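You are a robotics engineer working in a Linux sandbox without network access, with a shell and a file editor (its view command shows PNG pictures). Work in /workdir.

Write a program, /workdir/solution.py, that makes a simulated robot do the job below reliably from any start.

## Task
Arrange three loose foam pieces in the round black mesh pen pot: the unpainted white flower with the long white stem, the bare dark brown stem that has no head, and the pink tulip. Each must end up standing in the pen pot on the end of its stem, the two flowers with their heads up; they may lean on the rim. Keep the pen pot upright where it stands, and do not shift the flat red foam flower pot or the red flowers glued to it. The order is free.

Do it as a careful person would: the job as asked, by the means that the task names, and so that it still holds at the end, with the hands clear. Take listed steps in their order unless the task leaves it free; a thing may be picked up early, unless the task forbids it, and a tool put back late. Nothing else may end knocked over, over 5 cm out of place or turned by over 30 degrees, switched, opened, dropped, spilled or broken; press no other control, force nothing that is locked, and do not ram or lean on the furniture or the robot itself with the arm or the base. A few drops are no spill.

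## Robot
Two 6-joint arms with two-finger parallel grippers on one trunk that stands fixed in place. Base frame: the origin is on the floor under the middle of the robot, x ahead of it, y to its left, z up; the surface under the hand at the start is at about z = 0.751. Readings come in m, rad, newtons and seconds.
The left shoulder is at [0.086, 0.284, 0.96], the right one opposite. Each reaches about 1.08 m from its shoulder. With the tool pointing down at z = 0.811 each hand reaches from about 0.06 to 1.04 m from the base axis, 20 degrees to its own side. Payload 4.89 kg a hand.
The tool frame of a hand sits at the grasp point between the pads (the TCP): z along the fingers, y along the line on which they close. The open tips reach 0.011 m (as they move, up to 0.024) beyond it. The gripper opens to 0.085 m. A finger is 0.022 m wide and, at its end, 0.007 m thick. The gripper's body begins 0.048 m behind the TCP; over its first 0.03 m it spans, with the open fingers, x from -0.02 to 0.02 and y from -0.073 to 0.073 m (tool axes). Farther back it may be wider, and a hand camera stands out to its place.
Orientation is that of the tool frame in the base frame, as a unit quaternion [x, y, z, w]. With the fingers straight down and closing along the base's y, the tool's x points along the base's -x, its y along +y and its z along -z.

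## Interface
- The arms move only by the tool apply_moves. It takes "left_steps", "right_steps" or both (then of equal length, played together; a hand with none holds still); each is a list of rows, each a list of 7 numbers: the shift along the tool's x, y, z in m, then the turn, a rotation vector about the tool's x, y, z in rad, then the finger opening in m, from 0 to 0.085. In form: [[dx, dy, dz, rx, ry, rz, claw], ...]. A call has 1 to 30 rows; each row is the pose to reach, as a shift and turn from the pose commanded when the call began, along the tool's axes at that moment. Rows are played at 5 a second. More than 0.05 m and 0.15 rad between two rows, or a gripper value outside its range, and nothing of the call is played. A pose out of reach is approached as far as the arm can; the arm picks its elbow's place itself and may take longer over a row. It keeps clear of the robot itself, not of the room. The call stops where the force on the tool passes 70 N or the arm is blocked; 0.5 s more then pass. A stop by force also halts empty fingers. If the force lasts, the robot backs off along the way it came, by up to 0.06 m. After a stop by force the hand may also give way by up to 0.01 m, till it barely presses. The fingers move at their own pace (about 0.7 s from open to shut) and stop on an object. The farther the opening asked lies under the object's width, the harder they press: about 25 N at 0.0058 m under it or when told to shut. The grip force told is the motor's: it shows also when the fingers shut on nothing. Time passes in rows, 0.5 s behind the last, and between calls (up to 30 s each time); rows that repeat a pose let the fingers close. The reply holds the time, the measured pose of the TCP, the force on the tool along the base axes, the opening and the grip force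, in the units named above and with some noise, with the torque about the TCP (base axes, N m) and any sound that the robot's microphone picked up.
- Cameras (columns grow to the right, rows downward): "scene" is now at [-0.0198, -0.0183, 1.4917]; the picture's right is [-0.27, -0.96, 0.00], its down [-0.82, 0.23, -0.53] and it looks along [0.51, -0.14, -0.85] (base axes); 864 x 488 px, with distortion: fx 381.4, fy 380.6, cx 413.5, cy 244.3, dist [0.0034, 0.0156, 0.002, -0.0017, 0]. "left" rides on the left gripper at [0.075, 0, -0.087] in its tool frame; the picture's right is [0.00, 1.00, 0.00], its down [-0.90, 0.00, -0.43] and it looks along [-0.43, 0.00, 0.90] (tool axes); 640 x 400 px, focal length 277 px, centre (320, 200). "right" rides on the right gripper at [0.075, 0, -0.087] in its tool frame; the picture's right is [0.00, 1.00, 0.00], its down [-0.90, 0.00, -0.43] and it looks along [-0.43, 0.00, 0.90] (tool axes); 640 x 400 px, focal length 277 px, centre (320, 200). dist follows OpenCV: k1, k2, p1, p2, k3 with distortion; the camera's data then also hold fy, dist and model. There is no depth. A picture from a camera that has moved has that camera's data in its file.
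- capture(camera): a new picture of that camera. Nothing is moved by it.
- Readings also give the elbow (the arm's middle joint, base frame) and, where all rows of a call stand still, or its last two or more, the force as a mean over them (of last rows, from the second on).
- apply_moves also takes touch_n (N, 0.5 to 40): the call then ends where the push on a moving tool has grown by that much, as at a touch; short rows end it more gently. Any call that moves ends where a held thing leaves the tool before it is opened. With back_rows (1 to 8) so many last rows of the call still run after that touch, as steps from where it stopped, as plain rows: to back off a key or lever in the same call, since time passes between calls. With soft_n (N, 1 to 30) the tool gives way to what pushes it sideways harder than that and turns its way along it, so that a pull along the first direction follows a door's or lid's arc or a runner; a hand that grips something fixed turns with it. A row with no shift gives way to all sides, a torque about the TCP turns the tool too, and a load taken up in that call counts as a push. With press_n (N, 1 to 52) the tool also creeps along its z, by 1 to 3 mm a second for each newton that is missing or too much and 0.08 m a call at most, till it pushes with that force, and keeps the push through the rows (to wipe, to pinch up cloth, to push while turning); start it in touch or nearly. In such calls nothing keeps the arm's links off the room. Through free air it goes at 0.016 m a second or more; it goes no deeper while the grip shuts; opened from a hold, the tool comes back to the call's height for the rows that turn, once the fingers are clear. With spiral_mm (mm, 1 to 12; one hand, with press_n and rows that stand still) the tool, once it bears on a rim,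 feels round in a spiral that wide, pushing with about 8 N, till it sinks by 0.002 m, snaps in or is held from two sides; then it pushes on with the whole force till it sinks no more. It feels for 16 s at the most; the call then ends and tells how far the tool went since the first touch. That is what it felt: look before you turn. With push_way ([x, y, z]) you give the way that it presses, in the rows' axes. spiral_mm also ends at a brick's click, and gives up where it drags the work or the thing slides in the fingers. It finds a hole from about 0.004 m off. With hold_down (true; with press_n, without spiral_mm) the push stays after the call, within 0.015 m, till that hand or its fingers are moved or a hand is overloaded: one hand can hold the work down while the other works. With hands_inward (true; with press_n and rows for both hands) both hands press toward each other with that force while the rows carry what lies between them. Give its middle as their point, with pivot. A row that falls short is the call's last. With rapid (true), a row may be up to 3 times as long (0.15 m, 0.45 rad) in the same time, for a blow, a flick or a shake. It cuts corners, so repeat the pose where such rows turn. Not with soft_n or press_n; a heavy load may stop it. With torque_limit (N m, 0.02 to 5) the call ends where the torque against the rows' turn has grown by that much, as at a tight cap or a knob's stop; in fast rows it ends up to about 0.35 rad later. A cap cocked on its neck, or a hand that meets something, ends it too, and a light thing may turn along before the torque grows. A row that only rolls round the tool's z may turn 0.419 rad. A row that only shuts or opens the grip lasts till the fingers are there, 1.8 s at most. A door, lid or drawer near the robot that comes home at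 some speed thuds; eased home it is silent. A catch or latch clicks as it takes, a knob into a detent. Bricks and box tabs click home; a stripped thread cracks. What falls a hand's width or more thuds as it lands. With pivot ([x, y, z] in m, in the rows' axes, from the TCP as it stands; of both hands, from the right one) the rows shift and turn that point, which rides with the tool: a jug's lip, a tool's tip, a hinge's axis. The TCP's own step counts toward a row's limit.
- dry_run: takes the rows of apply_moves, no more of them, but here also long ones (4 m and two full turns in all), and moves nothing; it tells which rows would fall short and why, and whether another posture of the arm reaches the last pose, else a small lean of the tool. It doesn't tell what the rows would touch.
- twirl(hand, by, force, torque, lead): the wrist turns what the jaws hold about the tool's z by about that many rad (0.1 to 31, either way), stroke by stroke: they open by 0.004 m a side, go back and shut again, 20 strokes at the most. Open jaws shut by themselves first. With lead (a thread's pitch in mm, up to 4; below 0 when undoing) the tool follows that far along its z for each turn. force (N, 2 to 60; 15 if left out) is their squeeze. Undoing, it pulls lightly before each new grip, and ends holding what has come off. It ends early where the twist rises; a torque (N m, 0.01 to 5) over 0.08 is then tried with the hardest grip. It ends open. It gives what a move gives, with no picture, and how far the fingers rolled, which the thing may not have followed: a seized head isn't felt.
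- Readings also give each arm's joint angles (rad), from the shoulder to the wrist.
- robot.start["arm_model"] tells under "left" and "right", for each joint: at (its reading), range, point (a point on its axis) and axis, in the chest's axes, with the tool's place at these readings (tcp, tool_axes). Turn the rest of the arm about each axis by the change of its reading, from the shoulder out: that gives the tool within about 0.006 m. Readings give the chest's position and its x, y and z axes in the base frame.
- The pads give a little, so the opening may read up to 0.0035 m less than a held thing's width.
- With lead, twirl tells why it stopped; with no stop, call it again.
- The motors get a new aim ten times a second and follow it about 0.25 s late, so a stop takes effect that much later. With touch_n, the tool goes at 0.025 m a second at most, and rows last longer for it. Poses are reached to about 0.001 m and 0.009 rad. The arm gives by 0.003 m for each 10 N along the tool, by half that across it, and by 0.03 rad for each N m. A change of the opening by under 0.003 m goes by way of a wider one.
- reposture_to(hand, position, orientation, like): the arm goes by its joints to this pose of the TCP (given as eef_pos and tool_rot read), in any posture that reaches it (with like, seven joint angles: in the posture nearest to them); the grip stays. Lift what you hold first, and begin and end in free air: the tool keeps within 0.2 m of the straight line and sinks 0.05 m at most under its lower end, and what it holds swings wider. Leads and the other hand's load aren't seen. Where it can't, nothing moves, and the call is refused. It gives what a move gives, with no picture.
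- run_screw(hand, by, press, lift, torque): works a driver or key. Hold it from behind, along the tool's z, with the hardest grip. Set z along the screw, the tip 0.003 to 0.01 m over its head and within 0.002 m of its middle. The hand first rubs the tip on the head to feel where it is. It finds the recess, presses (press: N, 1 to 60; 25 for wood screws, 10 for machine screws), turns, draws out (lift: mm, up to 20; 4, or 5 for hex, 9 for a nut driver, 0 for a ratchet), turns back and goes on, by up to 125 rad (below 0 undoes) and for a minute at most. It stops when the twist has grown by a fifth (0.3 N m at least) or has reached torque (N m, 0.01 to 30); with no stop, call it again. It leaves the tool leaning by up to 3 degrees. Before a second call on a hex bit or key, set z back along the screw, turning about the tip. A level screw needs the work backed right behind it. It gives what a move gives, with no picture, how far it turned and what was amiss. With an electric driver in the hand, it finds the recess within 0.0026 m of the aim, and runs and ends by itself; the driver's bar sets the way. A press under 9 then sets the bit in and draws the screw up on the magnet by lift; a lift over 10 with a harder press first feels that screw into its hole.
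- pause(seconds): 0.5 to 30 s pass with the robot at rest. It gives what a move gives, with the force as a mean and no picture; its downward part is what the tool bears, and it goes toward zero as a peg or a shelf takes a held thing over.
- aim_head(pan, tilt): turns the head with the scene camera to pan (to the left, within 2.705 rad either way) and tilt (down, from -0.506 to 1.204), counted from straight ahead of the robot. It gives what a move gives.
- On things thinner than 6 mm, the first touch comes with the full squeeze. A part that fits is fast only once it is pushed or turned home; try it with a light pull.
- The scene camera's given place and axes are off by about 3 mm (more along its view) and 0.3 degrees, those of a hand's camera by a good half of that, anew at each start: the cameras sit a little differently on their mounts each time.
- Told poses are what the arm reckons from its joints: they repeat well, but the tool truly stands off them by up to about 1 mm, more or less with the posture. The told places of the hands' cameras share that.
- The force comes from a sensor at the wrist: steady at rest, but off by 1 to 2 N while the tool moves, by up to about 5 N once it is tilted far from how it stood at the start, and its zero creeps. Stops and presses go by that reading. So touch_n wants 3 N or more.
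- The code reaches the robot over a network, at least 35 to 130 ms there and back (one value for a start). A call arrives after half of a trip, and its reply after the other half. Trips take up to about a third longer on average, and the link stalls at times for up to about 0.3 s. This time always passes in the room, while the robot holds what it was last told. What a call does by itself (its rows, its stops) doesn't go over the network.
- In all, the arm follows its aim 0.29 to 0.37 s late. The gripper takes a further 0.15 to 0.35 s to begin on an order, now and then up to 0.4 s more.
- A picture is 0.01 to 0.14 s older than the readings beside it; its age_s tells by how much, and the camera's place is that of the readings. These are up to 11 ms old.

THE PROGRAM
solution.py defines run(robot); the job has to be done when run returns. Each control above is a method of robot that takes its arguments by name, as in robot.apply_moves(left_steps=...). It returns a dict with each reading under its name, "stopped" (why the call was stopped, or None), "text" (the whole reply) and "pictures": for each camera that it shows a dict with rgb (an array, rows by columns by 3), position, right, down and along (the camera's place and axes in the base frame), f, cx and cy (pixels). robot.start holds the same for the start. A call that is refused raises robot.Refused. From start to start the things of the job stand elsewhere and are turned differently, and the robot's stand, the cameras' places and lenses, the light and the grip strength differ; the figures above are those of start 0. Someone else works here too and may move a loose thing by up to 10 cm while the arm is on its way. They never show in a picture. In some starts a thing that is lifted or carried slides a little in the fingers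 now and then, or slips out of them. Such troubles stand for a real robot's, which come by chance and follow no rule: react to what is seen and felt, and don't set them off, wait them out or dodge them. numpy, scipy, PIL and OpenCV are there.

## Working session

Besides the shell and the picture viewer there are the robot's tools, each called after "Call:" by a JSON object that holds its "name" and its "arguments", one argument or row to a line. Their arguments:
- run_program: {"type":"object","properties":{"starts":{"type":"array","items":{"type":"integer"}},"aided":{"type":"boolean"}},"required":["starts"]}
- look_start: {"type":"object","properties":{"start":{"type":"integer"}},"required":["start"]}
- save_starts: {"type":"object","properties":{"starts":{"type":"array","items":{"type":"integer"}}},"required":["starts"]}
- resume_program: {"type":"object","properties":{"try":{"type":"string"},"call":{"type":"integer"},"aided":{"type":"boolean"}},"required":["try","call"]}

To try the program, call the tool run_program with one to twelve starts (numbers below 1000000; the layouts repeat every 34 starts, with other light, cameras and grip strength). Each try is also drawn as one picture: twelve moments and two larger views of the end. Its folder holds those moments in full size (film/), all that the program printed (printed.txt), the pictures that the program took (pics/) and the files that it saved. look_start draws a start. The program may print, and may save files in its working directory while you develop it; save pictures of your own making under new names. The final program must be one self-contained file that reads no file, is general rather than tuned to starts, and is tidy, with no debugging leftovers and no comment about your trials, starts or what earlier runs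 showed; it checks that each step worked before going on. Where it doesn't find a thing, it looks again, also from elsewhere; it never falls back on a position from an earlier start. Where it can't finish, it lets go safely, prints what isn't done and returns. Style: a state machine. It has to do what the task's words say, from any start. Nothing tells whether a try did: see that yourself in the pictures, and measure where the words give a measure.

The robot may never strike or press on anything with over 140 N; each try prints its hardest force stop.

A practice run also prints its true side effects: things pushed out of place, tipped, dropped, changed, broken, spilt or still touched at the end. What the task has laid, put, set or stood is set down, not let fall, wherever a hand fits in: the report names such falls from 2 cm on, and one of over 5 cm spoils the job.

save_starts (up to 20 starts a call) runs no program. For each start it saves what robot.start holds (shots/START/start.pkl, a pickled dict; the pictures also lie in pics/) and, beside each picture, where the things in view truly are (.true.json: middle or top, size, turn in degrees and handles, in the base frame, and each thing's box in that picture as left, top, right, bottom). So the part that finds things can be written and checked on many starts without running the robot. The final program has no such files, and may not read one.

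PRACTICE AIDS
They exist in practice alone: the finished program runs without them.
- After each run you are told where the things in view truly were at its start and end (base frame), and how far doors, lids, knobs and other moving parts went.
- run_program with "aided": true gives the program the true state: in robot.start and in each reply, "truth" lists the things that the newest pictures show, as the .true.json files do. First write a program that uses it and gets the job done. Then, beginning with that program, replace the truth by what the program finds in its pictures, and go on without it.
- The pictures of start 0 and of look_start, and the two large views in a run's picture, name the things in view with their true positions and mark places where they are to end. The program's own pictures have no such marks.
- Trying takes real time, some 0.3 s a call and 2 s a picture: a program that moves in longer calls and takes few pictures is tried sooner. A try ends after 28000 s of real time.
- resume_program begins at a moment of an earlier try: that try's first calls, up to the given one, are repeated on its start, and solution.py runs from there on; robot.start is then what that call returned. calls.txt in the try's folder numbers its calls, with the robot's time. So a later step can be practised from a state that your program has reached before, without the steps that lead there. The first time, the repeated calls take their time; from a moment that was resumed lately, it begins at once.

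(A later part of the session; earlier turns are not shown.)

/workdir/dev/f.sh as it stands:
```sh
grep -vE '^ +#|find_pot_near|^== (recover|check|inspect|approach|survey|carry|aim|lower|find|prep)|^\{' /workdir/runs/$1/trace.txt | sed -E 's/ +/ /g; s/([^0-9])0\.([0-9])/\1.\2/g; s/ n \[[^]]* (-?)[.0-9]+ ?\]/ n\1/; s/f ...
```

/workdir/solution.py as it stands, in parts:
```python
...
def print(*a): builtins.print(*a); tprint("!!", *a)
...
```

```bash
cd /workdir/dev; grep -H "INJECTED" ../runs/021_*/trace.txt | sed 's/.*021_//;s/\/trace.txt:INJECTED DROP//'; for s in 3 6 27; do echo == $s; bash f.sh 021_start$s | grep -E "standing|!!|INJ|==" | cut -c1-170| tail -32; done
```

```text
start1 brown stem 9 12 [ 0.368  0.198  0.854  0.949 -0.315  0.002]
start1 pink tulip 13 25 [ 0.568  0.022  1.004 -0.679  0.592  0.433]
start1 white flower 14 26 [ 0.39  -0.098  1.012  0.792  0.056  0.609]
start12 brown stem 29 27 [ 0.343  0.093  0.993 -0.128 -0.004 -0.992]
start12 pink tulip 7 9 [ 0.7   -0.097  0.877 -0.999  0.038  0.034]
start12 white flower 6 32 [ 0.367 -0.271  0.945  0.854 -0.517  0.05 ]
start17 brown stem 12 21 [0.4   0.124 0.961 0.775 0.288 0.562]
start17 pink tulip 5 21 [ 0.576  0.019  0.957 -0.937  0.218  0.273]
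start17 white flower 16 34 [ 0.386 -0.084  0.971  0.996 -0.009  0.087]
start20 brown stem 12 12 [ 0.375  0.47   0.887  0.993  0.121 -0.003]
start20 pink tulip 12 19 [ 0.515  0.115  1.026 -0.552  0.15   0.82 ]
start20 white flower 19 19 [ 0.4    0.199  1.046 -0.051 -0.062  0.997]
start27 brown stem 5 20 [ 0.332  0.317  0.928 -0.969  0.092 -0.228]
start27 pink tulip 24 24 [0.307 0.1   1.057 0.003 0.004 1.   ]
start27 white flower 24 29 [0.285 0.041 1.042 0.295 0.057 0.954]
start3 brown stem 12 22 [ 0.437  0.322  0.959 -0.803 -0.104 -0.586]
start3 pink tulip 7 24 [ 0.672  0.045  0.981 -0.911  0.356  0.208]
start3 white flower 27 30 [0.433 0.03  1.047 0.137 0.117 0.984]
start6 brown stem 10 20 [0.424 0.104 0.956 0.812 0.228 0.538]
start6 pink tulip 7 15 [ 0.547  0.055  1.005 -0.708 -0.076  0.702]
start6 white flower 10 17 [ 0.331 -0.008  1.03   0.26   0.562  0.786]
start9 brown stem 6 19 [0.418 0.095 0.941 0.381 0.904 0.195]
start9 pink tulip 7 9 [ 0.647 -0.095  0.877 -0.999  0.036  0.037]
start9 white flower 10 12 [ 0.403 -0.207  0.87   0.232  0.973  0.003]
== 3
== grip t=168.4 cpu=81
== lay_down t=178.8 cpu=81
== grip t=244.5 cpu=114
== release t=287.0 cpu=125
== verify t=291.9 cpu=125
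 standing [96, 98] brown stem .52 at [.487 .111 .846] ax [.61 .02 .79] n- ERR [ 4.9 -.1 .4] [[nan, .37, .79, .66], [nan, .32, .66, .3]] foot [-25. -2. 9.] 7.6s
== grip t=352.6 cpu=149
INJECTED DROP pink tulip 7 24 [ .672 .045 .981 -.911 .356 .208]
!! CARRY (pink tulip): injected drop
== grip t=414.7 cpu=173
!! AIM (pink tulip): there is no way into the pot from here
!! CARRY (pink tulip): there is no way into the pot with this grip
== lay_down t=446.9 cpu=179
== grip t=515.5 cpu=203
!! CARRY (pink tulip): there is no way into the pot with this grip
== lay_down t=526.3 cpu=203
== grip t=585.7 cpu=230
== release t=630.9 cpu=239
== verify t=635.9 cpu=239
 standing [209, 211] pink tulip .81 at [.373 .059 .892] ax [-.42 -.27 .87] n- ERR [-0. -2.9 1.4] [[nan, .78, .89, .78], [nan, nan, .79, .57]] foot [21. 13. 5.] 5.5s
 standing [209, 211] brown stem .76 at [.472 .14 .845] ax [.49 .31 .81] n- ERR [ 2.7 1.7 -4.4] [[nan, .62, .73, .29], [nan, .85, .61, .3]] foot [-26. -3. 5.] 3.0s
== grip t=682.9 cpu=255
INJECTED DROP white flower 27 30 [.433 .03 1.047 .137 .117 .984]
!! CARRY (white flower): injected drop
== search t=712.0 cpu=286
!! SEARCH (white flower): it is not to be seen on the table
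== verify t=902.0 cpu=401
 standing [261, 263] white flower .00 at [.381 .065 .884] ax [-.51 -.33 .79] n ERR [ 295.1 -392.2 856.4] [[nan, nan, .91, .8], [nan, nan, .82, .78]] foot [28. 16. 9.] 20.
 standing [266, 268] white flower .42 at [.484 .063 .901] ax [ .28 -.4 .87] n ERR [ 397.7 -393.6 873.3] [[nan, .0, .11, .0], [nan, .55, .52, .02]] foot [-16. 20. 9.] 21.0
 standing [271, 273] white flower .55 at [.506 .125 .906] ax [.43 .06 .9 ] n ERR [ 420.3 -332.1 877.5] [[nan, .12, .02, .0], [nan, .7, .84, .69]] foot [-15. 0. 10.] 11.6s
== finish t=988.0 cpu=455
!! All three pieces stand in the pen pot.
== 6
== grip t=70.1 cpu=38
INJECTED DROP brown stem 10 20 [.424 .104 .956 .812 .228 .538]
!! CARRY (brown stem): injected drop
== grip t=145.2 cpu=72
== release t=184.1 cpu=80
== verify t=189.2 cpu=80
 standing [61, 63] brown stem .98 at [.391 .106 .845] ax [ .53 -.32 -.78] n- ERR [-3.4 4.5 -.8] [[.91, nan, .95, .94], [.99, nan, .97, .96]] foot [ 25. -13. 9.] 2.5s
== grip t=242.3 cpu=100
!! GRIP (pink tulip): the right arm stopped short (held up)
== grip t=296.3 cpu=116
!! GRIP (pink tulip): the right arm stopped short (stopped in row 9 (right hand): the force on the tool changed by as much as was asked; the commanded pose now lies on th
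== grip t=346.1 cpu=132
INJECTED DROP pink tulip 7 15 [ .547 .055 1.005 -.708 -.076 .702]
!! CARRY (pink tulip): injected drop
== grip t=420.4 cpu=160
== release t=463.5 cpu=171
== verify t=468.6 cpu=171
 standing [157, 159] pink tulip .63 at [.494 .044 .897] ax [ .43 -.23 .87] n- ERR [-.3 2.9 2.2] [[nan, .72, .46, .11], [nan, .67, .64, .4]] foot [-28. 5. 9.] 4.2s
 standing [157, 159] brown stem .91 at [.39 .107 .845] ax [ .53 -.32 -.78] n ERR [-2.5 4.3 -1.5] [[.98, nan, .88, .73], [1.0, nan, .8, .55]] foot [ 27. -13. 8.] 2.5s
== grip t=514.3 cpu=186
INJECTED DROP white flower 10 17 [ .331 -.008 1.03 .26 .562 .786]
!! CARRY (white flower): injected drop
== search t=538.0 cpu=216
!! SEARCH (white flower): it is not to be seen on the table
== verify t=740.2 cpu=334
 standing [207, 209] white flower .47 at [.432 .119 .906] ax [.11 .43 .9 ] n- ERR [251.7 229.1 854.6] [[nan, .51, .75, .41], [nan, .25, .1, .0]] foot [-18. -31. 8.] 20.1s
== finish t=770.0 cpu=354
!! All three pieces stand in the pen pot.
== 27
 standing [90, 92] pink tulip .10 at [.351 .104 .905] ax [.44 .01 .9 ] n ERR [ 88.9 65.6 156.7] [[nan, .05, .0, .0], [nan, .01, .36, .0]] foot [-35. -7. 9.] 27.1s
 standing [95, 97] pink tulip .27 at [.374 .12 .884] ax [ .56 -0. .83] n ERR [112.8 80.7 136.8] [[nan, .15, .3, .0], [nan, .0, .67, .55]] foot [-36. 1. 5.] 25.6s
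 standing [100, 102] pink tulip .25 at [.36 .119 .895] ax [.42 .1 .9 ] n ERR [100.6 78.9 147.9] [[nan, .09, .81, .73], [nan, .05, .62, .03]] foot [-27. -11. -2.] 25.5s
!! VERIFY (pink tulip): it is not seen standing in the pot
== search t=362.8 cpu=195
!! INSPECT (pink tulip): a closer look does not show it there
== search t=544.8 cpu=326
!! INSPECT (pink tulip): a closer look does not show it there
== search t=732.4 cpu=458
!! SEARCH (pink tulip): it is not to be seen on the table
== verify t=896.8 cpu=557
 standing [181, 183] pink tulip .31 at [.355 .12 .905] ax [ .42 -.09 .9 ] n- ERR [ 90.7 84.6 157.9] [[nan, .0, .77, .65], [nan, .13, .74, .52]] foot [-30. 6. 8.] 16.4s
 standing [186, 188] pink tulip .13 at [.367 .129 .892] ax [ .49 -.23 .84] n- ERR [102.5 94.3 145.1] [[nan, .03, .61, .22], [nan, .0, .58, .48]] foot [-27. 27. 3.] 19.4s
 standing [192, 194] pink tulip .00 at [.369 .106 .895] ax [.57 .09 .82] n ERR [102.8 72.5 148.4] [[nan, .0, .0, .0], [nan, .0, .0, .0]] foot [-31. -10. 8.] 22.3s
!! VERIFY (pink tulip): it is not seen standing in the pot
== search t=985.7 cpu=635
!! SEARCH (pink tulip): it is not to be seen on the table
== verify t=1143.9 cpu=722
 standing [222, 224] pink tulip .00 at [.308 .042 .9 ] ax [ .18 -.42 .89] n ERR [ 36. 8.4 152.5] [[nan, .0, .16, .0], [nan, nan, .0, .0]] foot [-17. 16. 8.] 16.9s
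 standing [227, 229] pink tulip .24 at [.322 .066 .906] ax [ .44 -.34 .83] n ERR [ 49.6 32.1 158.7] [[nan, .0, .88, .72], [nan, .13, .01, .0]] foot [-27. 25. 11.] 16.5s
 standing [232, 234] pink tulip .00 at [.375 .113 .887] ax [.6 .05 .8 ] n ERR [103.2 78.7 140.2] [[nan, .0, .0, .0], [nan, .08, .0, .0]] foot [-32. 1. 9.] 15.4s
!! VERIFY (pink tulip): it is not seen standing in the pot
== grip t=1240.5 cpu=777
INJECTED DROP white flower 24 29 [.285 .041 1.042 .295 .057 .954]
!! CARRY (white flower): injected drop
== search t=1267.3 cpu=802
!! SEARCH (white flower): it is not to be seen on the table
== verify t=1429.7 cpu=898
 standing [280, 282] white flower .34 at [.27 .068 .907] ax [-.05 -.41 .91] n- ERR [ 32.1 46.5 902.5] [[nan, nan, .0, .0], [nan, .33, .68, .3]] foot [-1. 20. 9.] 15.1s
 standing [285, 287] white flower .53 at [.243 .064 .887] ax [-.27 -.53 .8 ] n- ERR [ 5.2 41.6 882. ] [[nan, .0, .01, .0], [nan, .72, .76, .45]] foot [ 6. 32. 8.] 9.1s
== finish t=1473.1 cpu=923
!! Not done. Not seen standing in the pen pot: pink tulip.
```

```bash
cd /workdir/dev; cat > t35.py <<'E'
import re,glob,numpy as np
nan=np.nan
rows=[]
for f in sorted(glob.glob('/workdir/runs/0[12]*/trace.txt')):
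    d=f.split('/')[3]
    if d[:3]<'012': continue
    for l in open(f):
        m=re.match(r' +find_standing \[(.*?)\] (\w+) \w+ ([\d.]+) .*?(?:ERR \[(.*?)\])? (\[\[.*\]\]) foot',l)
        if m:
            M=np.array(eval(m[5]));e=np.linalg.norm([float(x) for x in m[4].split()]) if m[4] else -1
            rows.append((np.nanmin(M[:,2]),np.nanmin(M[:,3]),float(m[3]),d,m[1],m[2],round(e),M.tolist()))
print(len(rows))
for r in sorted(rows,key=lambda r:r[0]):
    if r[0]<.6 or r[2]<.55: print(*r)
E
python3 t35.py 2>/dev/null | cut -c1-150
```

```text
232
0.0 0.0 0.24 012_start34 191, 193 brown 922 [[nan, 0.0, 0.0, 0.0], [nan, 0.97, 0.12, 0.0]]
0.0 0.0 0.1 021_start27 90, 92 pink 192 [[nan, 0.05, 0.0, 0.0], [nan, 0.01, 0.36, 0.0]]
0.0 0.0 0.0 021_start27 192, 194 pink 195 [[nan, 0.0, 0.0, 0.0], [nan, 0.0, 0.0, 0.0]]
0.0 0.0 0.0 021_start27 222, 224 pink 157 [[nan, 0.0, 0.16, 0.0], [nan, nan, 0.0, 0.0]]
0.0 0.0 0.0 021_start27 232, 234 pink 191 [[nan, 0.0, 0.0, 0.0], [nan, 0.08, 0.0, 0.0]]
0.0 0.0 0.34 021_start27 280, 282 white 904 [[nan, nan, 0.0, 0.0], [nan, 0.33, 0.68, 0.3]]
0.01 0.0 0.53 021_start20 157, 159 white 58 [[nan, 0.0, 0.01, 0.0], [nan, 0.68, 0.8, 0.71]]
0.01 0.0 0.24 021_start27 227, 229 pink 169 [[nan, 0.0, 0.88, 0.72], [nan, 0.13, 0.01, 0.0]]
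0.01 0.0 0.53 021_start27 285, 287 white 883 [[nan, 0.0, 0.01, 0.0], [nan, 0.72, 0.76, 0.45]]
0.02 0.0 0.55 021_start3 271, 273 white 1028 [[nan, 0.12, 0.02, 0.0], [nan, 0.7, 0.84, 0.69]]
0.03 0.0 0.19 012_start34 44, 46 brown 926 [[nan, 0.39, 0.03, 0.0], [nan, 0.26, 0.15, 0.09]]
0.03 0.0 0.11 012_start34 49, 51 brown 902 [[nan, 0.0, 0.03, 0.0], [nan, 0.31, 0.05, 0.0]]
0.04 0.0 0.26 012_start34 201, 203 brown 921 [[nan, 0.72, 0.04, 0.0], [nan, 0.8, 0.12, 0.04]]
0.05 0.0 0.18 012_start34 39, 41 brown 928 [[nan, 0.53, 0.08, 0.0], [nan, 0.0, 0.05, 0.01]]
0.1 0.0 0.47 021_start6 207, 209 white 920 [[nan, 0.51, 0.75, 0.41], [nan, 0.25, 0.1, 0.0]]
0.11 0.0 0.42 021_start3 266, 268 white 1037 [[nan, 0.0, 0.11, 0.0], [nan, 0.55, 0.52, 0.02]]
0.12 0.0 0.59 012_start18 116, 118 pink 9 [[nan, 0.52, 0.7, 0.57], [nan, 0.87, 0.12, 0.0]]
0.12 0.03 0.31 012_start34 196, 198 brown 911 [[nan, 0.54, 0.12, 0.03], [nan, 0.56, 0.22, 0.14]]
0.18 0.0 0.27 021_start17 175, 177 pink 168 [[nan, 0.0, 0.18, 0.08], [nan, 0.3, 0.29, 0.0]]
0.2 0.0 0.44 012_start13 116, 118 pink 0 [[nan, 0.65, 0.2, 0.0], [nan, 0.49, 0.41, 0.15]]
0.23 0.0 0.6 012_start25 80, 82 pink 3 [[nan, 0.85, 0.61, 0.3], [nan, 0.54, 0.23, 0.0]]
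0.23 0.02 0.59 012_start25 117, 119 pink 5 [[nan, 0.71, 0.57, 0.32], [nan, 0.87, 0.23, 0.02]]
0.23 0.0 0.33 020_start165 120, 122 white -1 [[nan, nan, 0.74, 0.34], [nan, 0.22, 0.23, 0.0]]
0.24 0.03 0.51 012_start10 80, 82 pink 4 [[nan, 0.57, 0.42, 0.07], [nan, 0.8, 0.24, 0.03]]
0.25 0.0 0.53 012_start18 79, 81 brown 6 [[0.61, nan, 0.25, 0.0], [0.32, nan, 0.68, 0.51]]
0.28 0.0 0.57 012_start13 79, 81 pink 5 [[nan, 0.67, 0.28, 0.0], [nan, 0.47, 0.68, 0.4]]
0.3 0.0 0.27 021_start27 95, 97 pink 195 [[nan, 0.15, 0.3, 0.0], [nan, 0.0, 0.67, 0.55]]
0.32 0.0 0.6 017_start16 174, 176 brown -1 [[0.8, nan, 0.32, 0.0], [0.3, nan, 0.58, 0.38]]
0.33 0.01 0.57 017_start16 137, 139 pink -1 [[nan, 0.59, 0.64, 0.42], [nan, 0.66, 0.33, 0.01]]
0.33 0.0 0.54 020_start138 88, 90 pink -1 [[nan, 0.76, 0.44, 0.29], [nan, 0.71, 0.33, 0.0]]
0.33 0.14 0.58 020_start166 80, 82 pink -1 [[nan, 0.37, 0.6, 0.47], [nan, 0.73, 0.33, 0.14]]
0.33 0.28 0.53 020_start166 80, 82 brown -1 [[0.49, nan, 0.83, 0.73], [0.0, nan, 0.33, 0.28]]
0.36 0.07 0.62 020_start169 119, 121 brown -1 [[nan, 0.66, 0.36, 0.07], [nan, 0.02, 0.81, 0.44]]
0.38 0.21 0.53 012_start25 117, 119 brown 5 [[0.45, nan, 0.86, 0.69], [0.08, nan, 0.38, 0.21]]
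0.38 0.0 0.58 020_start157 118, 121 brown -1 [[nan, 0.73, 0.38, 0.0], [nan, 0.4, 0.54, 0.17]]
0.4 0.12 0.69 012_start26 79, 81 brown 7 [[0.28, nan, 0.64, 0.4], [0.93, nan, 0.4, 0.12]]
0.4 0.03 0.59 012_start26 115, 117 pink 3 [[nan, 0.65, 0.4, 0.03], [nan, 0.61, 0.67, 0.52]]
0.4 0.0 0.56 017_start34 86, 88 pink -1 [[nan, 0.66, 0.4, 0.0], [nan, 0.66, 0.56, 0.35]]
0.42 0.07 0.63 020_start165 125, 127 brown -1 [[nan, 0.26, 0.72, 0.39], [nan, 0.69, 0.42, 0.07]]
0.42 0.0 0.67 020_start166 117, 119 pink -1 [[nan, 0.59, 0.75, 0.46], [nan, 0.78, 0.42, 0.0]]
0.43 0.14 0.67 012_start13 116, 118 brown 4 [[nan, 0.0, 0.58, 0.3], [nan, 0.88, 0.43, 0.14]]
0.43 0.18 0.66 017_start16 174, 176 pink -1 [[nan, 0.66, 0.67, 0.35], [nan, 0.78, 0.43, 0.18]]
0.43 0.16 0.58 020_start155 101, 103 pink -1 [[nan, 0.78, 0.43, 0.16], [nan, 0.37, 0.44, 0.3]]
0.43 0.0 0.69 020_start166 117, 119 brown -1 [[0.89, nan, 0.43, 0.0], [0.0, nan, 0.63, 0.42]]
0.43 0.01 0.63 020_start168 115, 117 pink -1 [[nan, 0.52, 0.43, 0.01], [nan, 0.7, 0.7, 0.55]]
0.44 0.24 0.61 012_start10 119, 121 pink 22 [[nan, 0.0, 0.44, 0.24], [nan, 0.7, 0.61, 0.29]]
0.44 0.17 0.56 012_start22 118, 120 pink 4 [[nan, 0.69, 0.44, 0.17], [nan, 0.69, 0.46, 0.27]]
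0.44 0.11 0.65 019_start34 202, 204 pink -1 [[nan, 0.59, 0.73, 0.57], [nan, 0.72, 0.44, 0.11]]
0.45 0.05 0.46 012_start18 79, 81 pink 26 [[nan, 0.11, 0.45, 0.05], [nan, 0.38, 0.69, 0.51]]
0.45 0.12 0.6 020_start168 78, 80 brown -1 [[0.27, nan, 0.88, 0.69], [0.53, nan, 0.45, 0.12]]
0.46 0.11 0.63 021_start6 157, 159 pink 4 [[nan, 0.72, 0.46, 0.11], [nan, 0.67, 0.64, 0.4]]
0.48 0.32 0.56 012_start10 40, 42 brown 5 [[0.47, nan, 0.48, 0.32], [0.45, nan, 0.84, 0.66]]
0.48 0.0 0.41 012_start23 160, 162 brown 13 [[0.0, nan, 0.48, 0.0], [0.34, nan, 0.54, 0.0]]
0.48 0.13 0.73 012_start25 80, 82 brown 4 [[0.88, nan, 0.74, 0.56], [0.43, nan, 0.48, 0.13]]
0.48 0.06 0.61 021_start9 204, 206 pink 4 [[nan, 0.66, 0.48, 0.06], [nan, 0.51, 0.64, 0.44]]
0.49 0.12 0.66 012_start22 81, 83 pink 3 [[nan, 0.72, 0.62, 0.49], [nan, 0.78, 0.49, 0.12]]
0.49 0.27 0.72 012_start22 118, 120 brown 76 [[0.83, nan, 0.49, 0.27], [0.25, nan, 0.76, 0.53]]
0.49 0.25 0.57 012_start26 79, 81 pink 4 [[nan, 0.59, 0.49, 0.25], [nan, 0.51, 0.62, 0.37]]
0.49 0.31 0.69 017_start34 148, 150 brown -1 [[nan, 0.93, 0.53, 0.38], [nan, 0.74, 0.49, 0.31]]
0.49 0.06 0.76 018_start34 138, 140 pink -1 [[nan, 0.67, 0.84, 0.75], [nan, 0.87, 0.49, 0.06]]
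0.5 0.35 0.67 012_start18 116, 118 brown 5 [[0.78, nan, 0.5, 0.37], [0.48, nan, 0.66, 0.35]]
0.5 0.35 0.67 012_start5 78, 80 brown 21 [[0.53, nan, 0.5, 0.35], [0.72, nan, 0.76, 0.5]]
0.5 0.37 0.55 018_start34 174, 176 white -1 [[nan, 0.25, 0.5, 0.37], [nan, 0.46, 0.81, 0.69]]
0.51 0.2 0.53 020_start155 160, 162 pink -1 [[nan, 0.54, 0.51, 0.2], [nan, 0.47, 0.52, 0.43]]
0.51 0.09 0.58 020_start169 119, 121 white -1 [[nan, 0.52, 0.78, 0.48], [nan, 0.36, 0.51, 0.09]]
0.52 0.43 0.68 012_start7 86, 88 pink 5 [[nan, 0.62, 0.52, 0.43], [nan, 0.82, 0.61, 0.43]]
0.52 0.25 0.7 020_start147 115, 118 pink -1 [[nan, 0.73, 0.72, 0.26], [nan, 0.79, 0.52, 0.25]]
0.52 0.19 0.78 020_start157 81, 83 pink -1 [[nan, 0.89, 0.86, 0.64], [nan, 0.54, 0.52, 0.19]]
0.52 0.21 0.64 020_start164 87, 89 pink -1 [[nan, 0.73, 0.52, 0.4], [nan, 0.51, 0.61, 0.21]]
0.53 0.0 0.71 012_start20 79, 81 pink 6 [[nan, 0.72, 0.53, 0.0], [nan, 0.87, 0.64, 0.14]]
0.54 0.35 0.63 012_start14 96, 98 pink 5 [[nan, 0.65, 0.68, 0.52], [nan, 0.53, 0.54, 0.35]]
0.54 0.01 0.41 020_start138 43, 45 brown -1 [[nan, 0.29, 0.63, 0.55], [nan, 0.0, 0.54, 0.01]]
0.54 0.5 0.59 020_start168 78, 80 pink -1 [[nan, 0.49, 0.54, 0.5], [nan, 0.53, 0.77, 0.64]]
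0.54 0.12 0.67 021_start1 137, 139 pink 4 [[nan, 0.61, 0.73, 0.42], [nan, 0.7, 0.54, 0.12]]
0.55 0.2 0.74 012_start20 116, 118 brown 10 [[nan, 0.94, 0.61, 0.23], [nan, 0.33, 0.55, 0.2]]
0.55 0.12 0.64 012_start5 117, 119 pink 7 [[nan, 0.67, 0.55, 0.12], [nan, 0.46, 0.66, 0.5]]
0.55 0.34 0.64 017_start34 136, 138 pink -1 [[nan, 0.73, 0.55, 0.35], [nan, 0.3, 0.56, 0.34]]
0.55 0.08 0.67 020_start169 82, 84 pink -1 [[nan, 0.74, 0.55, 0.08], [nan, 0.67, 0.66, 0.39]]
0.55 0.0 0.79 021_start12 167, 169 brown 5 [[0.98, nan, 0.72, 0.0], [0.73, nan, 0.55, 0.09]]
0.56 0.45 0.46 012_start10 80, 82 brown 4 [[0.22, nan, 0.83, 0.55], [0.3, nan, 0.56, 0.45]]
0.56 0.36 0.72 012_start23 166, 168 brown 6 [[0.87, nan, 0.63, 0.48], [0.0, nan, 0.56, 0.36]]
0.56 0.33 0.69 012_start7 86, 88 brown 5 [[nan, 0.53, 0.6, 0.33], [nan, 0.83, 0.56, 0.44]]
0.56 0.0 0.74 017_start34 136, 138 brown -1 [[nan, 0.59, 0.56, 0.0], [nan, 0.86, 0.72, 0.33]]
0.56 0.08 0.65 020_start144 90, 92 brown -1 [[nan, 0.63, 0.56, 0.08], [nan, 0.55, 0.78, 0.37]]
0.56 0.01 0.57 020_start147 115, 118 brown -1 [[nan, 0.0, 0.63, 0.54], [nan, 0.54, 0.56, 0.01]]
0.56 0.41 0.68 021_start20 128, 130 brown 4 [[nan, 0.78, 0.63, 0.41], [nan, 0.49, 0.56, 0.43]]
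0.57 0.4 0.0 020_start147 115, 118 white -1 [[nan, nan, 0.57, 0.4], [nan, nan, 0.82, 0.66]]
0.57 0.28 0.63 021_start1 205, 207 brown 5 [[0.58, nan, 0.77, 0.64], [0.59, nan, 0.57, 0.28]]
0.57 0.22 0.56 021_start9 78, 80 brown 6 [[0.47, nan, 0.73, 0.22], [0.03, nan, 0.57, 0.48]]
0.58 0.33 0.72 012_start22 81, 83 brown 23 [[0.55, nan, 0.61, 0.33], [0.89, nan, 0.58, 0.35]]
0.58 0.34 0.69 012_start5 78, 80 pink 4 [[nan, 0.8, 0.62, 0.49], [nan, 0.66, 0.58, 0.34]]
0.58 0.47 0.62 016_start34 164, 166 white -1 [[nan, 0.4, 0.86, 0.8], [nan, 0.54, 0.58, 0.47]]
0.58 0.3 0.76 017_start34 86, 88 brown -1 [[nan, 0.4, 0.63, 0.44], [nan, 0.95, 0.58, 0.3]]
0.58 0.31 0.71 021_start20 128, 130 pink 5 [[nan, 0.8, 0.58, 0.31], [nan, 0.67, 0.68, 0.47]]
0.58 0.22 0.13 021_start27 186, 188 pink 201 [[nan, 0.03, 0.61, 0.22], [nan, 0.0, 0.58, 0.48]]
0.59 0.28 0.73 012_start7 125, 127 pink 4 [[nan, 0.91, 0.59, 0.35], [nan, 0.76, 0.59, 0.28]]
0.59 0.42 0.71 020_start168 115, 117 brown -1 [[0.73, nan, 0.59, 0.42], [0.53, nan, 0.79, 0.49]]
0.6 0.42 0.51 012_start23 160, 162 white 3 [[nan, 0.38, 0.6, 0.42], [nan, 0.37, 0.78, 0.72]]
0.61 0.44 0.53 012_start14 96, 98 brown 18 [[0.44, nan, 0.61, 0.44], [0.24, nan, 0.66, 0.47]]
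0.62 0.26 0.5 012_start20 116, 118 white 6 [[nan, 0.4, 0.62, 0.26], [nan, nan, 0.64, 0.31]]
0.62 0.25 0.0 021_start17 169, 171 pink 268 [[nan, 0.0, 0.78, 0.77], [nan, 0.0, 0.62, 0.25]]
0.62 0.03 0.25 021_start27 100, 102 pink 195 [[nan, 0.09, 0.81, 0.73], [nan, 0.05, 0.62, 0.03]]
0.64 0.46 0.48 017_start16 137, 139 brown -1 [[0.19, nan, 0.72, 0.53], [0.33, nan, 0.64, 0.46]]
0.66 0.43 0.0 021_start17 180, 182 pink 277 [[nan, 0.0, 0.91, 0.84], [nan, 0.0, 0.66, 0.43]]
0.66 0.3 0.52 021_start3 96, 98 brown 5 [[nan, 0.37, 0.79, 0.66], [nan, 0.32, 0.66, 0.3]]
0.7 0.28 0.48 012_start25 117, 119 white 7 [[nan, 0.29, 0.78, 0.28], [nan, 0.31, 0.7, 0.37]]
0.72 0.42 0.53 020_start151 150, 152 white -1 [[nan, 0.0, 0.72, 0.42], [nan, 0.35, 0.9, 0.79]]
0.73 0.39 0.52 020_start160 120, 122 white -1 [[nan, 0.34, 0.73, 0.39], [nan, 0.29, 0.83, 0.62]]
0.74 0.52 0.31 021_start27 181, 183 pink 201 [[nan, 0.0, 0.77, 0.65], [nan, 0.13, 0.74, 0.52]]
0.82 0.78 0.0 021_start3 261, 263 white 987 [[nan, nan, 0.91, 0.8], [nan, nan, 0.82, 0.78]]
0.86 0.53 0.35 012_start10 119, 121 white 2 [[nan, nan, 0.87, 0.79], [nan, 0.14, 0.86, 0.53]]
0.86 0.68 0.54 012_start7 125, 127 white 1 [[nan, 0.33, 0.89, 0.68], [nan, nan, 0.86, 0.71]]
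```

```bash
cd /workdir/runs; for f in $(grep -l "slipped out" 0*/trace.txt); do echo $f; grep -B4 "slipped out" $f | cut -c1-150 | sed -E 's/q \[.*\]//' ; done
```

```text
008_start11/trace.txt
      #241 l 9 [0.4626, 0.1997, 0.7778] o 0.0289 0.0 F [1.0, 1.7, 0.2]   
      #242 l 3 [0.4626, 0.1997, 0.7778] o 0.0152 7.6 F [1.0, 1.9, 0.0]   
      #243 l 3 [0.4626, 0.1997, 0.7778] o 0.0152 11.5 F [1.0, 1.8, 0.0]   
      #244 l 12 [0.4629, 0.2002, 0.8426] o 0.0088 0.1 F [1.5, 2.4, -0.2]  stopped in row 8 (left han
!! GRIP (brown stem): it slipped out of the fingers
009_start11/trace.txt
      #98 l 3 [0.3944, -0.0422, 1.0382] o 0.0164 19.7 F [3.9, 3.3, 1.0]   
    find_pot_near [99] [ 0.367 -0.084  0.75 ] [0.488] ERR [-1.7 -0.3]
    fit_held [99, 100] pink tulip foot moved [ 1.6  0.6 -0.6] gain 0.81>0.83 at [ 0.357 -0.055  1.056] ax [-0.05 -0.04  1.  ] n [0.72 0.69 0.06] ERR [
      #101 l 24 [0.3945, -0.0424, 1.0149] o 0.0081 0.0 F [4.3, 4.2, 0.7]  stopped in row 7 (left hand
!! LOWER (pink tulip): it slipped out of the fingers
009_start24/trace.txt
      #25 l 3 [0.6139, 0.42, 0.778] o 0.0149 16.9 F [1.7, 0.1, -1.8]   
      #26 l 3 [0.6139, 0.42, 0.778] o 0.0149 16.8 F [1.3, 0.3, -2.0]   
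      #27 l 3 [0.6139, 0.42, 0.778] o 0.0149 17.4 F [1.6, -0.3, -1.8]   
      #28 l 12 [0.6151, 0.4201, 0.8532] o 0.0069 0.0 F [1.3, -0.2, -2.0]  stopped in row 8 (left han
!! GRIP (brown stem): it slipped out of the fingers
--
      #47 l 3 [0.6072, 0.4209, 0.7817] o 0.0145 26.8 F [1.0, -0.5, -2.1]   
      #48 l 3 [0.6072, 0.4209, 0.7817] o 0.0145 16.7 F [1.1, -0.4, -2.1]   
      #49 l 3 [0.6072, 0.4209, 0.7817] o 0.0145 17.1 F [1.1, -0.3, -2.2]   
      #50 l 12 [0.6073, 0.4225, 0.8828] o 0.0076 0.1 F [1.1, 1.0, -3.1]  stopped in row 11 (left han
!! GRIP (brown stem): it slipped out of the fingers
012_start34/trace.txt
== recover t=85.0 cpu=31
== carry t=85.0 cpu=31
      #34 r 20 [0.3799, -0.323, 1.2339] o 0.0853 0.0 F [-0.4, -0.5, -1.0]   
      #35 l 2 [0.3693, 0.1187, 1.0482] o 0.0112 0.1 F [4.2, -2.5, -0.6]   
!! CARRY (brown stem): it slipped out of the fingers
016_start34/trace.txt
      #33 l 9 [0.4964, 0.2946, 0.7771] o 0.0281 0.1 F [1.4, 0.5, -0.1]   
      #34 l 3 [0.4964, 0.2945, 0.7771] o 0.0151 10.6 F [1.7, 0.9, 0.0]   
      #35 l 3 [0.4964, 0.2945, 0.7771] o 0.0151 15.3 F [1.1, 0.5, -0.6]   
      #36 l 13 [0.4962, 0.2945, 0.9104] o 0.0115 0.1 F [2.0, 0.8, -1.5]  stopped in row 13 (left han
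!! GRIP (brown stem): it slipped out of the fingers
019_start34/trace.txt
      #78 l 3 [0.535, 0.2892, 0.7779] o 0.0151 16.0 F [1.2, 1.6, -1.0]   
      #79 l 13 [0.5346, 0.289, 0.91] o 0.0151 15.9 F [1.5, 1.1, -1.4]   
== carry t=372.9 cpu=125
      #80 l 22 [0.4636, 0.2017, 0.9982] o 0.0112 0.1 F [1.0, 1.6, -1.5]  stopped in row 14 (left hand):
!! CARRY (brown stem): it slipped out of the fingers
020_start151/trace.txt
      #22 l 3 [0.3786, 0.3184, 0.7777] o 0.0152 14.3 F [0.9, 0.5, 1.1]   
      #23 l 13 [0.3782, 0.3173, 0.9104] o 0.0152 14.9 F [0.7, 0.3, 0.3]   
== carry t=74.2 cpu=37
      #24 l 22 [0.394, 0.1697, 1.0172] o 0.0116 0.0 F [0.8, 1.4, 0.7]  stopped in row 22 (left hand
!! CARRY (brown stem): it slipped out of the fingers
```

```bash
cd /workdir/dev; export OMP_NUM_THREADS=1 OPENBLAS_NUM_THREADS=1; bash f.sh 021_start17 | grep -A22 "DROP pink" | cut -c1-150; cat ov.py
```

```text
INJECTED DROP pink tulip 5 21 [ .576 .019 .957 -.937 .218 .273]
!! CARRY (pink tulip): injected drop
 lying [91] pink tulip .58 at [.625 .004 .79 ] ax [-.97 .22 .12] n ERR [ 43.5 -5.7 -43.3] [[.59, .78, .54, .4]] 8.0s
 lying [91] white flower .75 at [ .409 -.233 .755] ax [0. 1. 0.] n ERR [ 7.7 -5.7 -0. ] [[.94, .62, .96, .95]] 2.0s
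 lying [93, 95] pink tulip .33 at [.542 .05 .786] ax [-.94 .17 .28] n ERR [-38.9 39.9 -46.9] [[.31, .0, .08, .0], [.02, .5, .55, .43]] 9.4s
!! INSPECT (pink tulip): a closer look does not show it there
 lying [97] pink tulip .52 at [.522 .173 .756] ax [ .12 -.99 0. ] n ERR [-59.5 163.2 -77. ] [[.53, .52, .55, .47]] 22.5s
 lying [97] white flower .75 at [ .409 -.233 .755] ax [0. 1. 0.] n ERR [ 7.7 -5.8 0. ] [[.94, .62, .96, .95]] 2.0s
 lying [99, 101] pink tulip .19 at [.447 .092 .795] ax [-.26 -.97 -.03] n ERR [-134. 82.3 -37.7] [[.33, nan, .11, .0], [.02, .42, .06, .0]] 11.0s
!! INSPECT (pink tulip): a closer look does not show it there
 lying [103] pink tulip .48 at [ .521 -.088 .802] ax [-.09 .99 -.06] n ERR [-59.9 -98.2 -31.4] [[.11, .49, .55, .46]] 23.6s
 lying [103] white flower .75 at [ .409 -.233 .755] ax [ 0. 1. -0.] n ERR [ 7.5 -5.7 -0. ] [[.94, .62, .96, .95]] 2.1s
 lying [105, 107] white flower .60 at [ .4 -.227 .755] ax [-.01 1. 0. ] n ERR [-.7 -.4 0. ] [[.93, .65, .94, .91], [.71, .47, .78, .59]] 3.4s
 lying [109, 111] pink tulip .20 at [ .407 -.033 .831] ax [ .03 1. -.06] n ERR [-173.8 -43.4 -2.1] [[nan, nan, nan, nan], [nan, .61, .04, .01]] 10.8s
!! INSPECT (pink tulip): a closer look does not show it there
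 lying [113] pink tulip .47 at [.624 .006 .789] ax [-.97 .22 .11] n ERR [ 43.1 -3.6 -43.5] [[.61, .78, .52, .35]] 22.0s
 lying [113] white flower .75 at [ .409 -.233 .755] ax [ 0. 1. -0.] n ERR [ 7.7 -5.6 0. ] [[.93, .62, .96, .95]] 1.8s
 lying [115, 117] pink tulip .27 at [.565 .033 .804] ax [-.93 .36 -.04] n ERR [-15.6 23.3 -29.3] [[.94, .0, .08, .03], [.0, .28, .69, .54]] 13.0s
!! INSPECT (pink tulip): a closer look does not show it there
 lying [119] pink tulip .45 at [.521 .173 .756] ax [ .12 -.99 0. ] n ERR [-59.6 162.8 -77. ] [[.37, .53, .55, .46]] 21.7s
 lying [119] white flower .75 at [ .409 -.233 .755] ax [ 0. 1. -0.] n ERR [ 7.7 -5.9 -0. ] [[.93, .62, .96, .95]] 1.8s
== search t=453.3 cpu=259
 lying [120] pink tulip .43 at [.521 .173 .756] ax [ .12 -.99 -0. ] n ERR [-59.6 163.3 -77. ] [[.43, .52, .54, .45]] 22.5s
from dbg import *
ims=[]
for a in sys.argv[2:]:
    if 'start' in a: L=Log(a);continue
    i=int(a);items={}
    for e in L.ev:
        if i in e[1]: items[e[2]]=e[5]
    ims.append(L.overlay(i,[(SH.get(k),v) for k,v in items.items()]))
mont(ims,'z.png',int(sys.argv[1]),480,400)
```

```bash
cd /workdir/dev; export OMP_NUM_THREADS=1 OPENBLAS_NUM_THREADS=1; python3 ov.py 3 021_start17 91 93 95
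```

```text
(no output)
```

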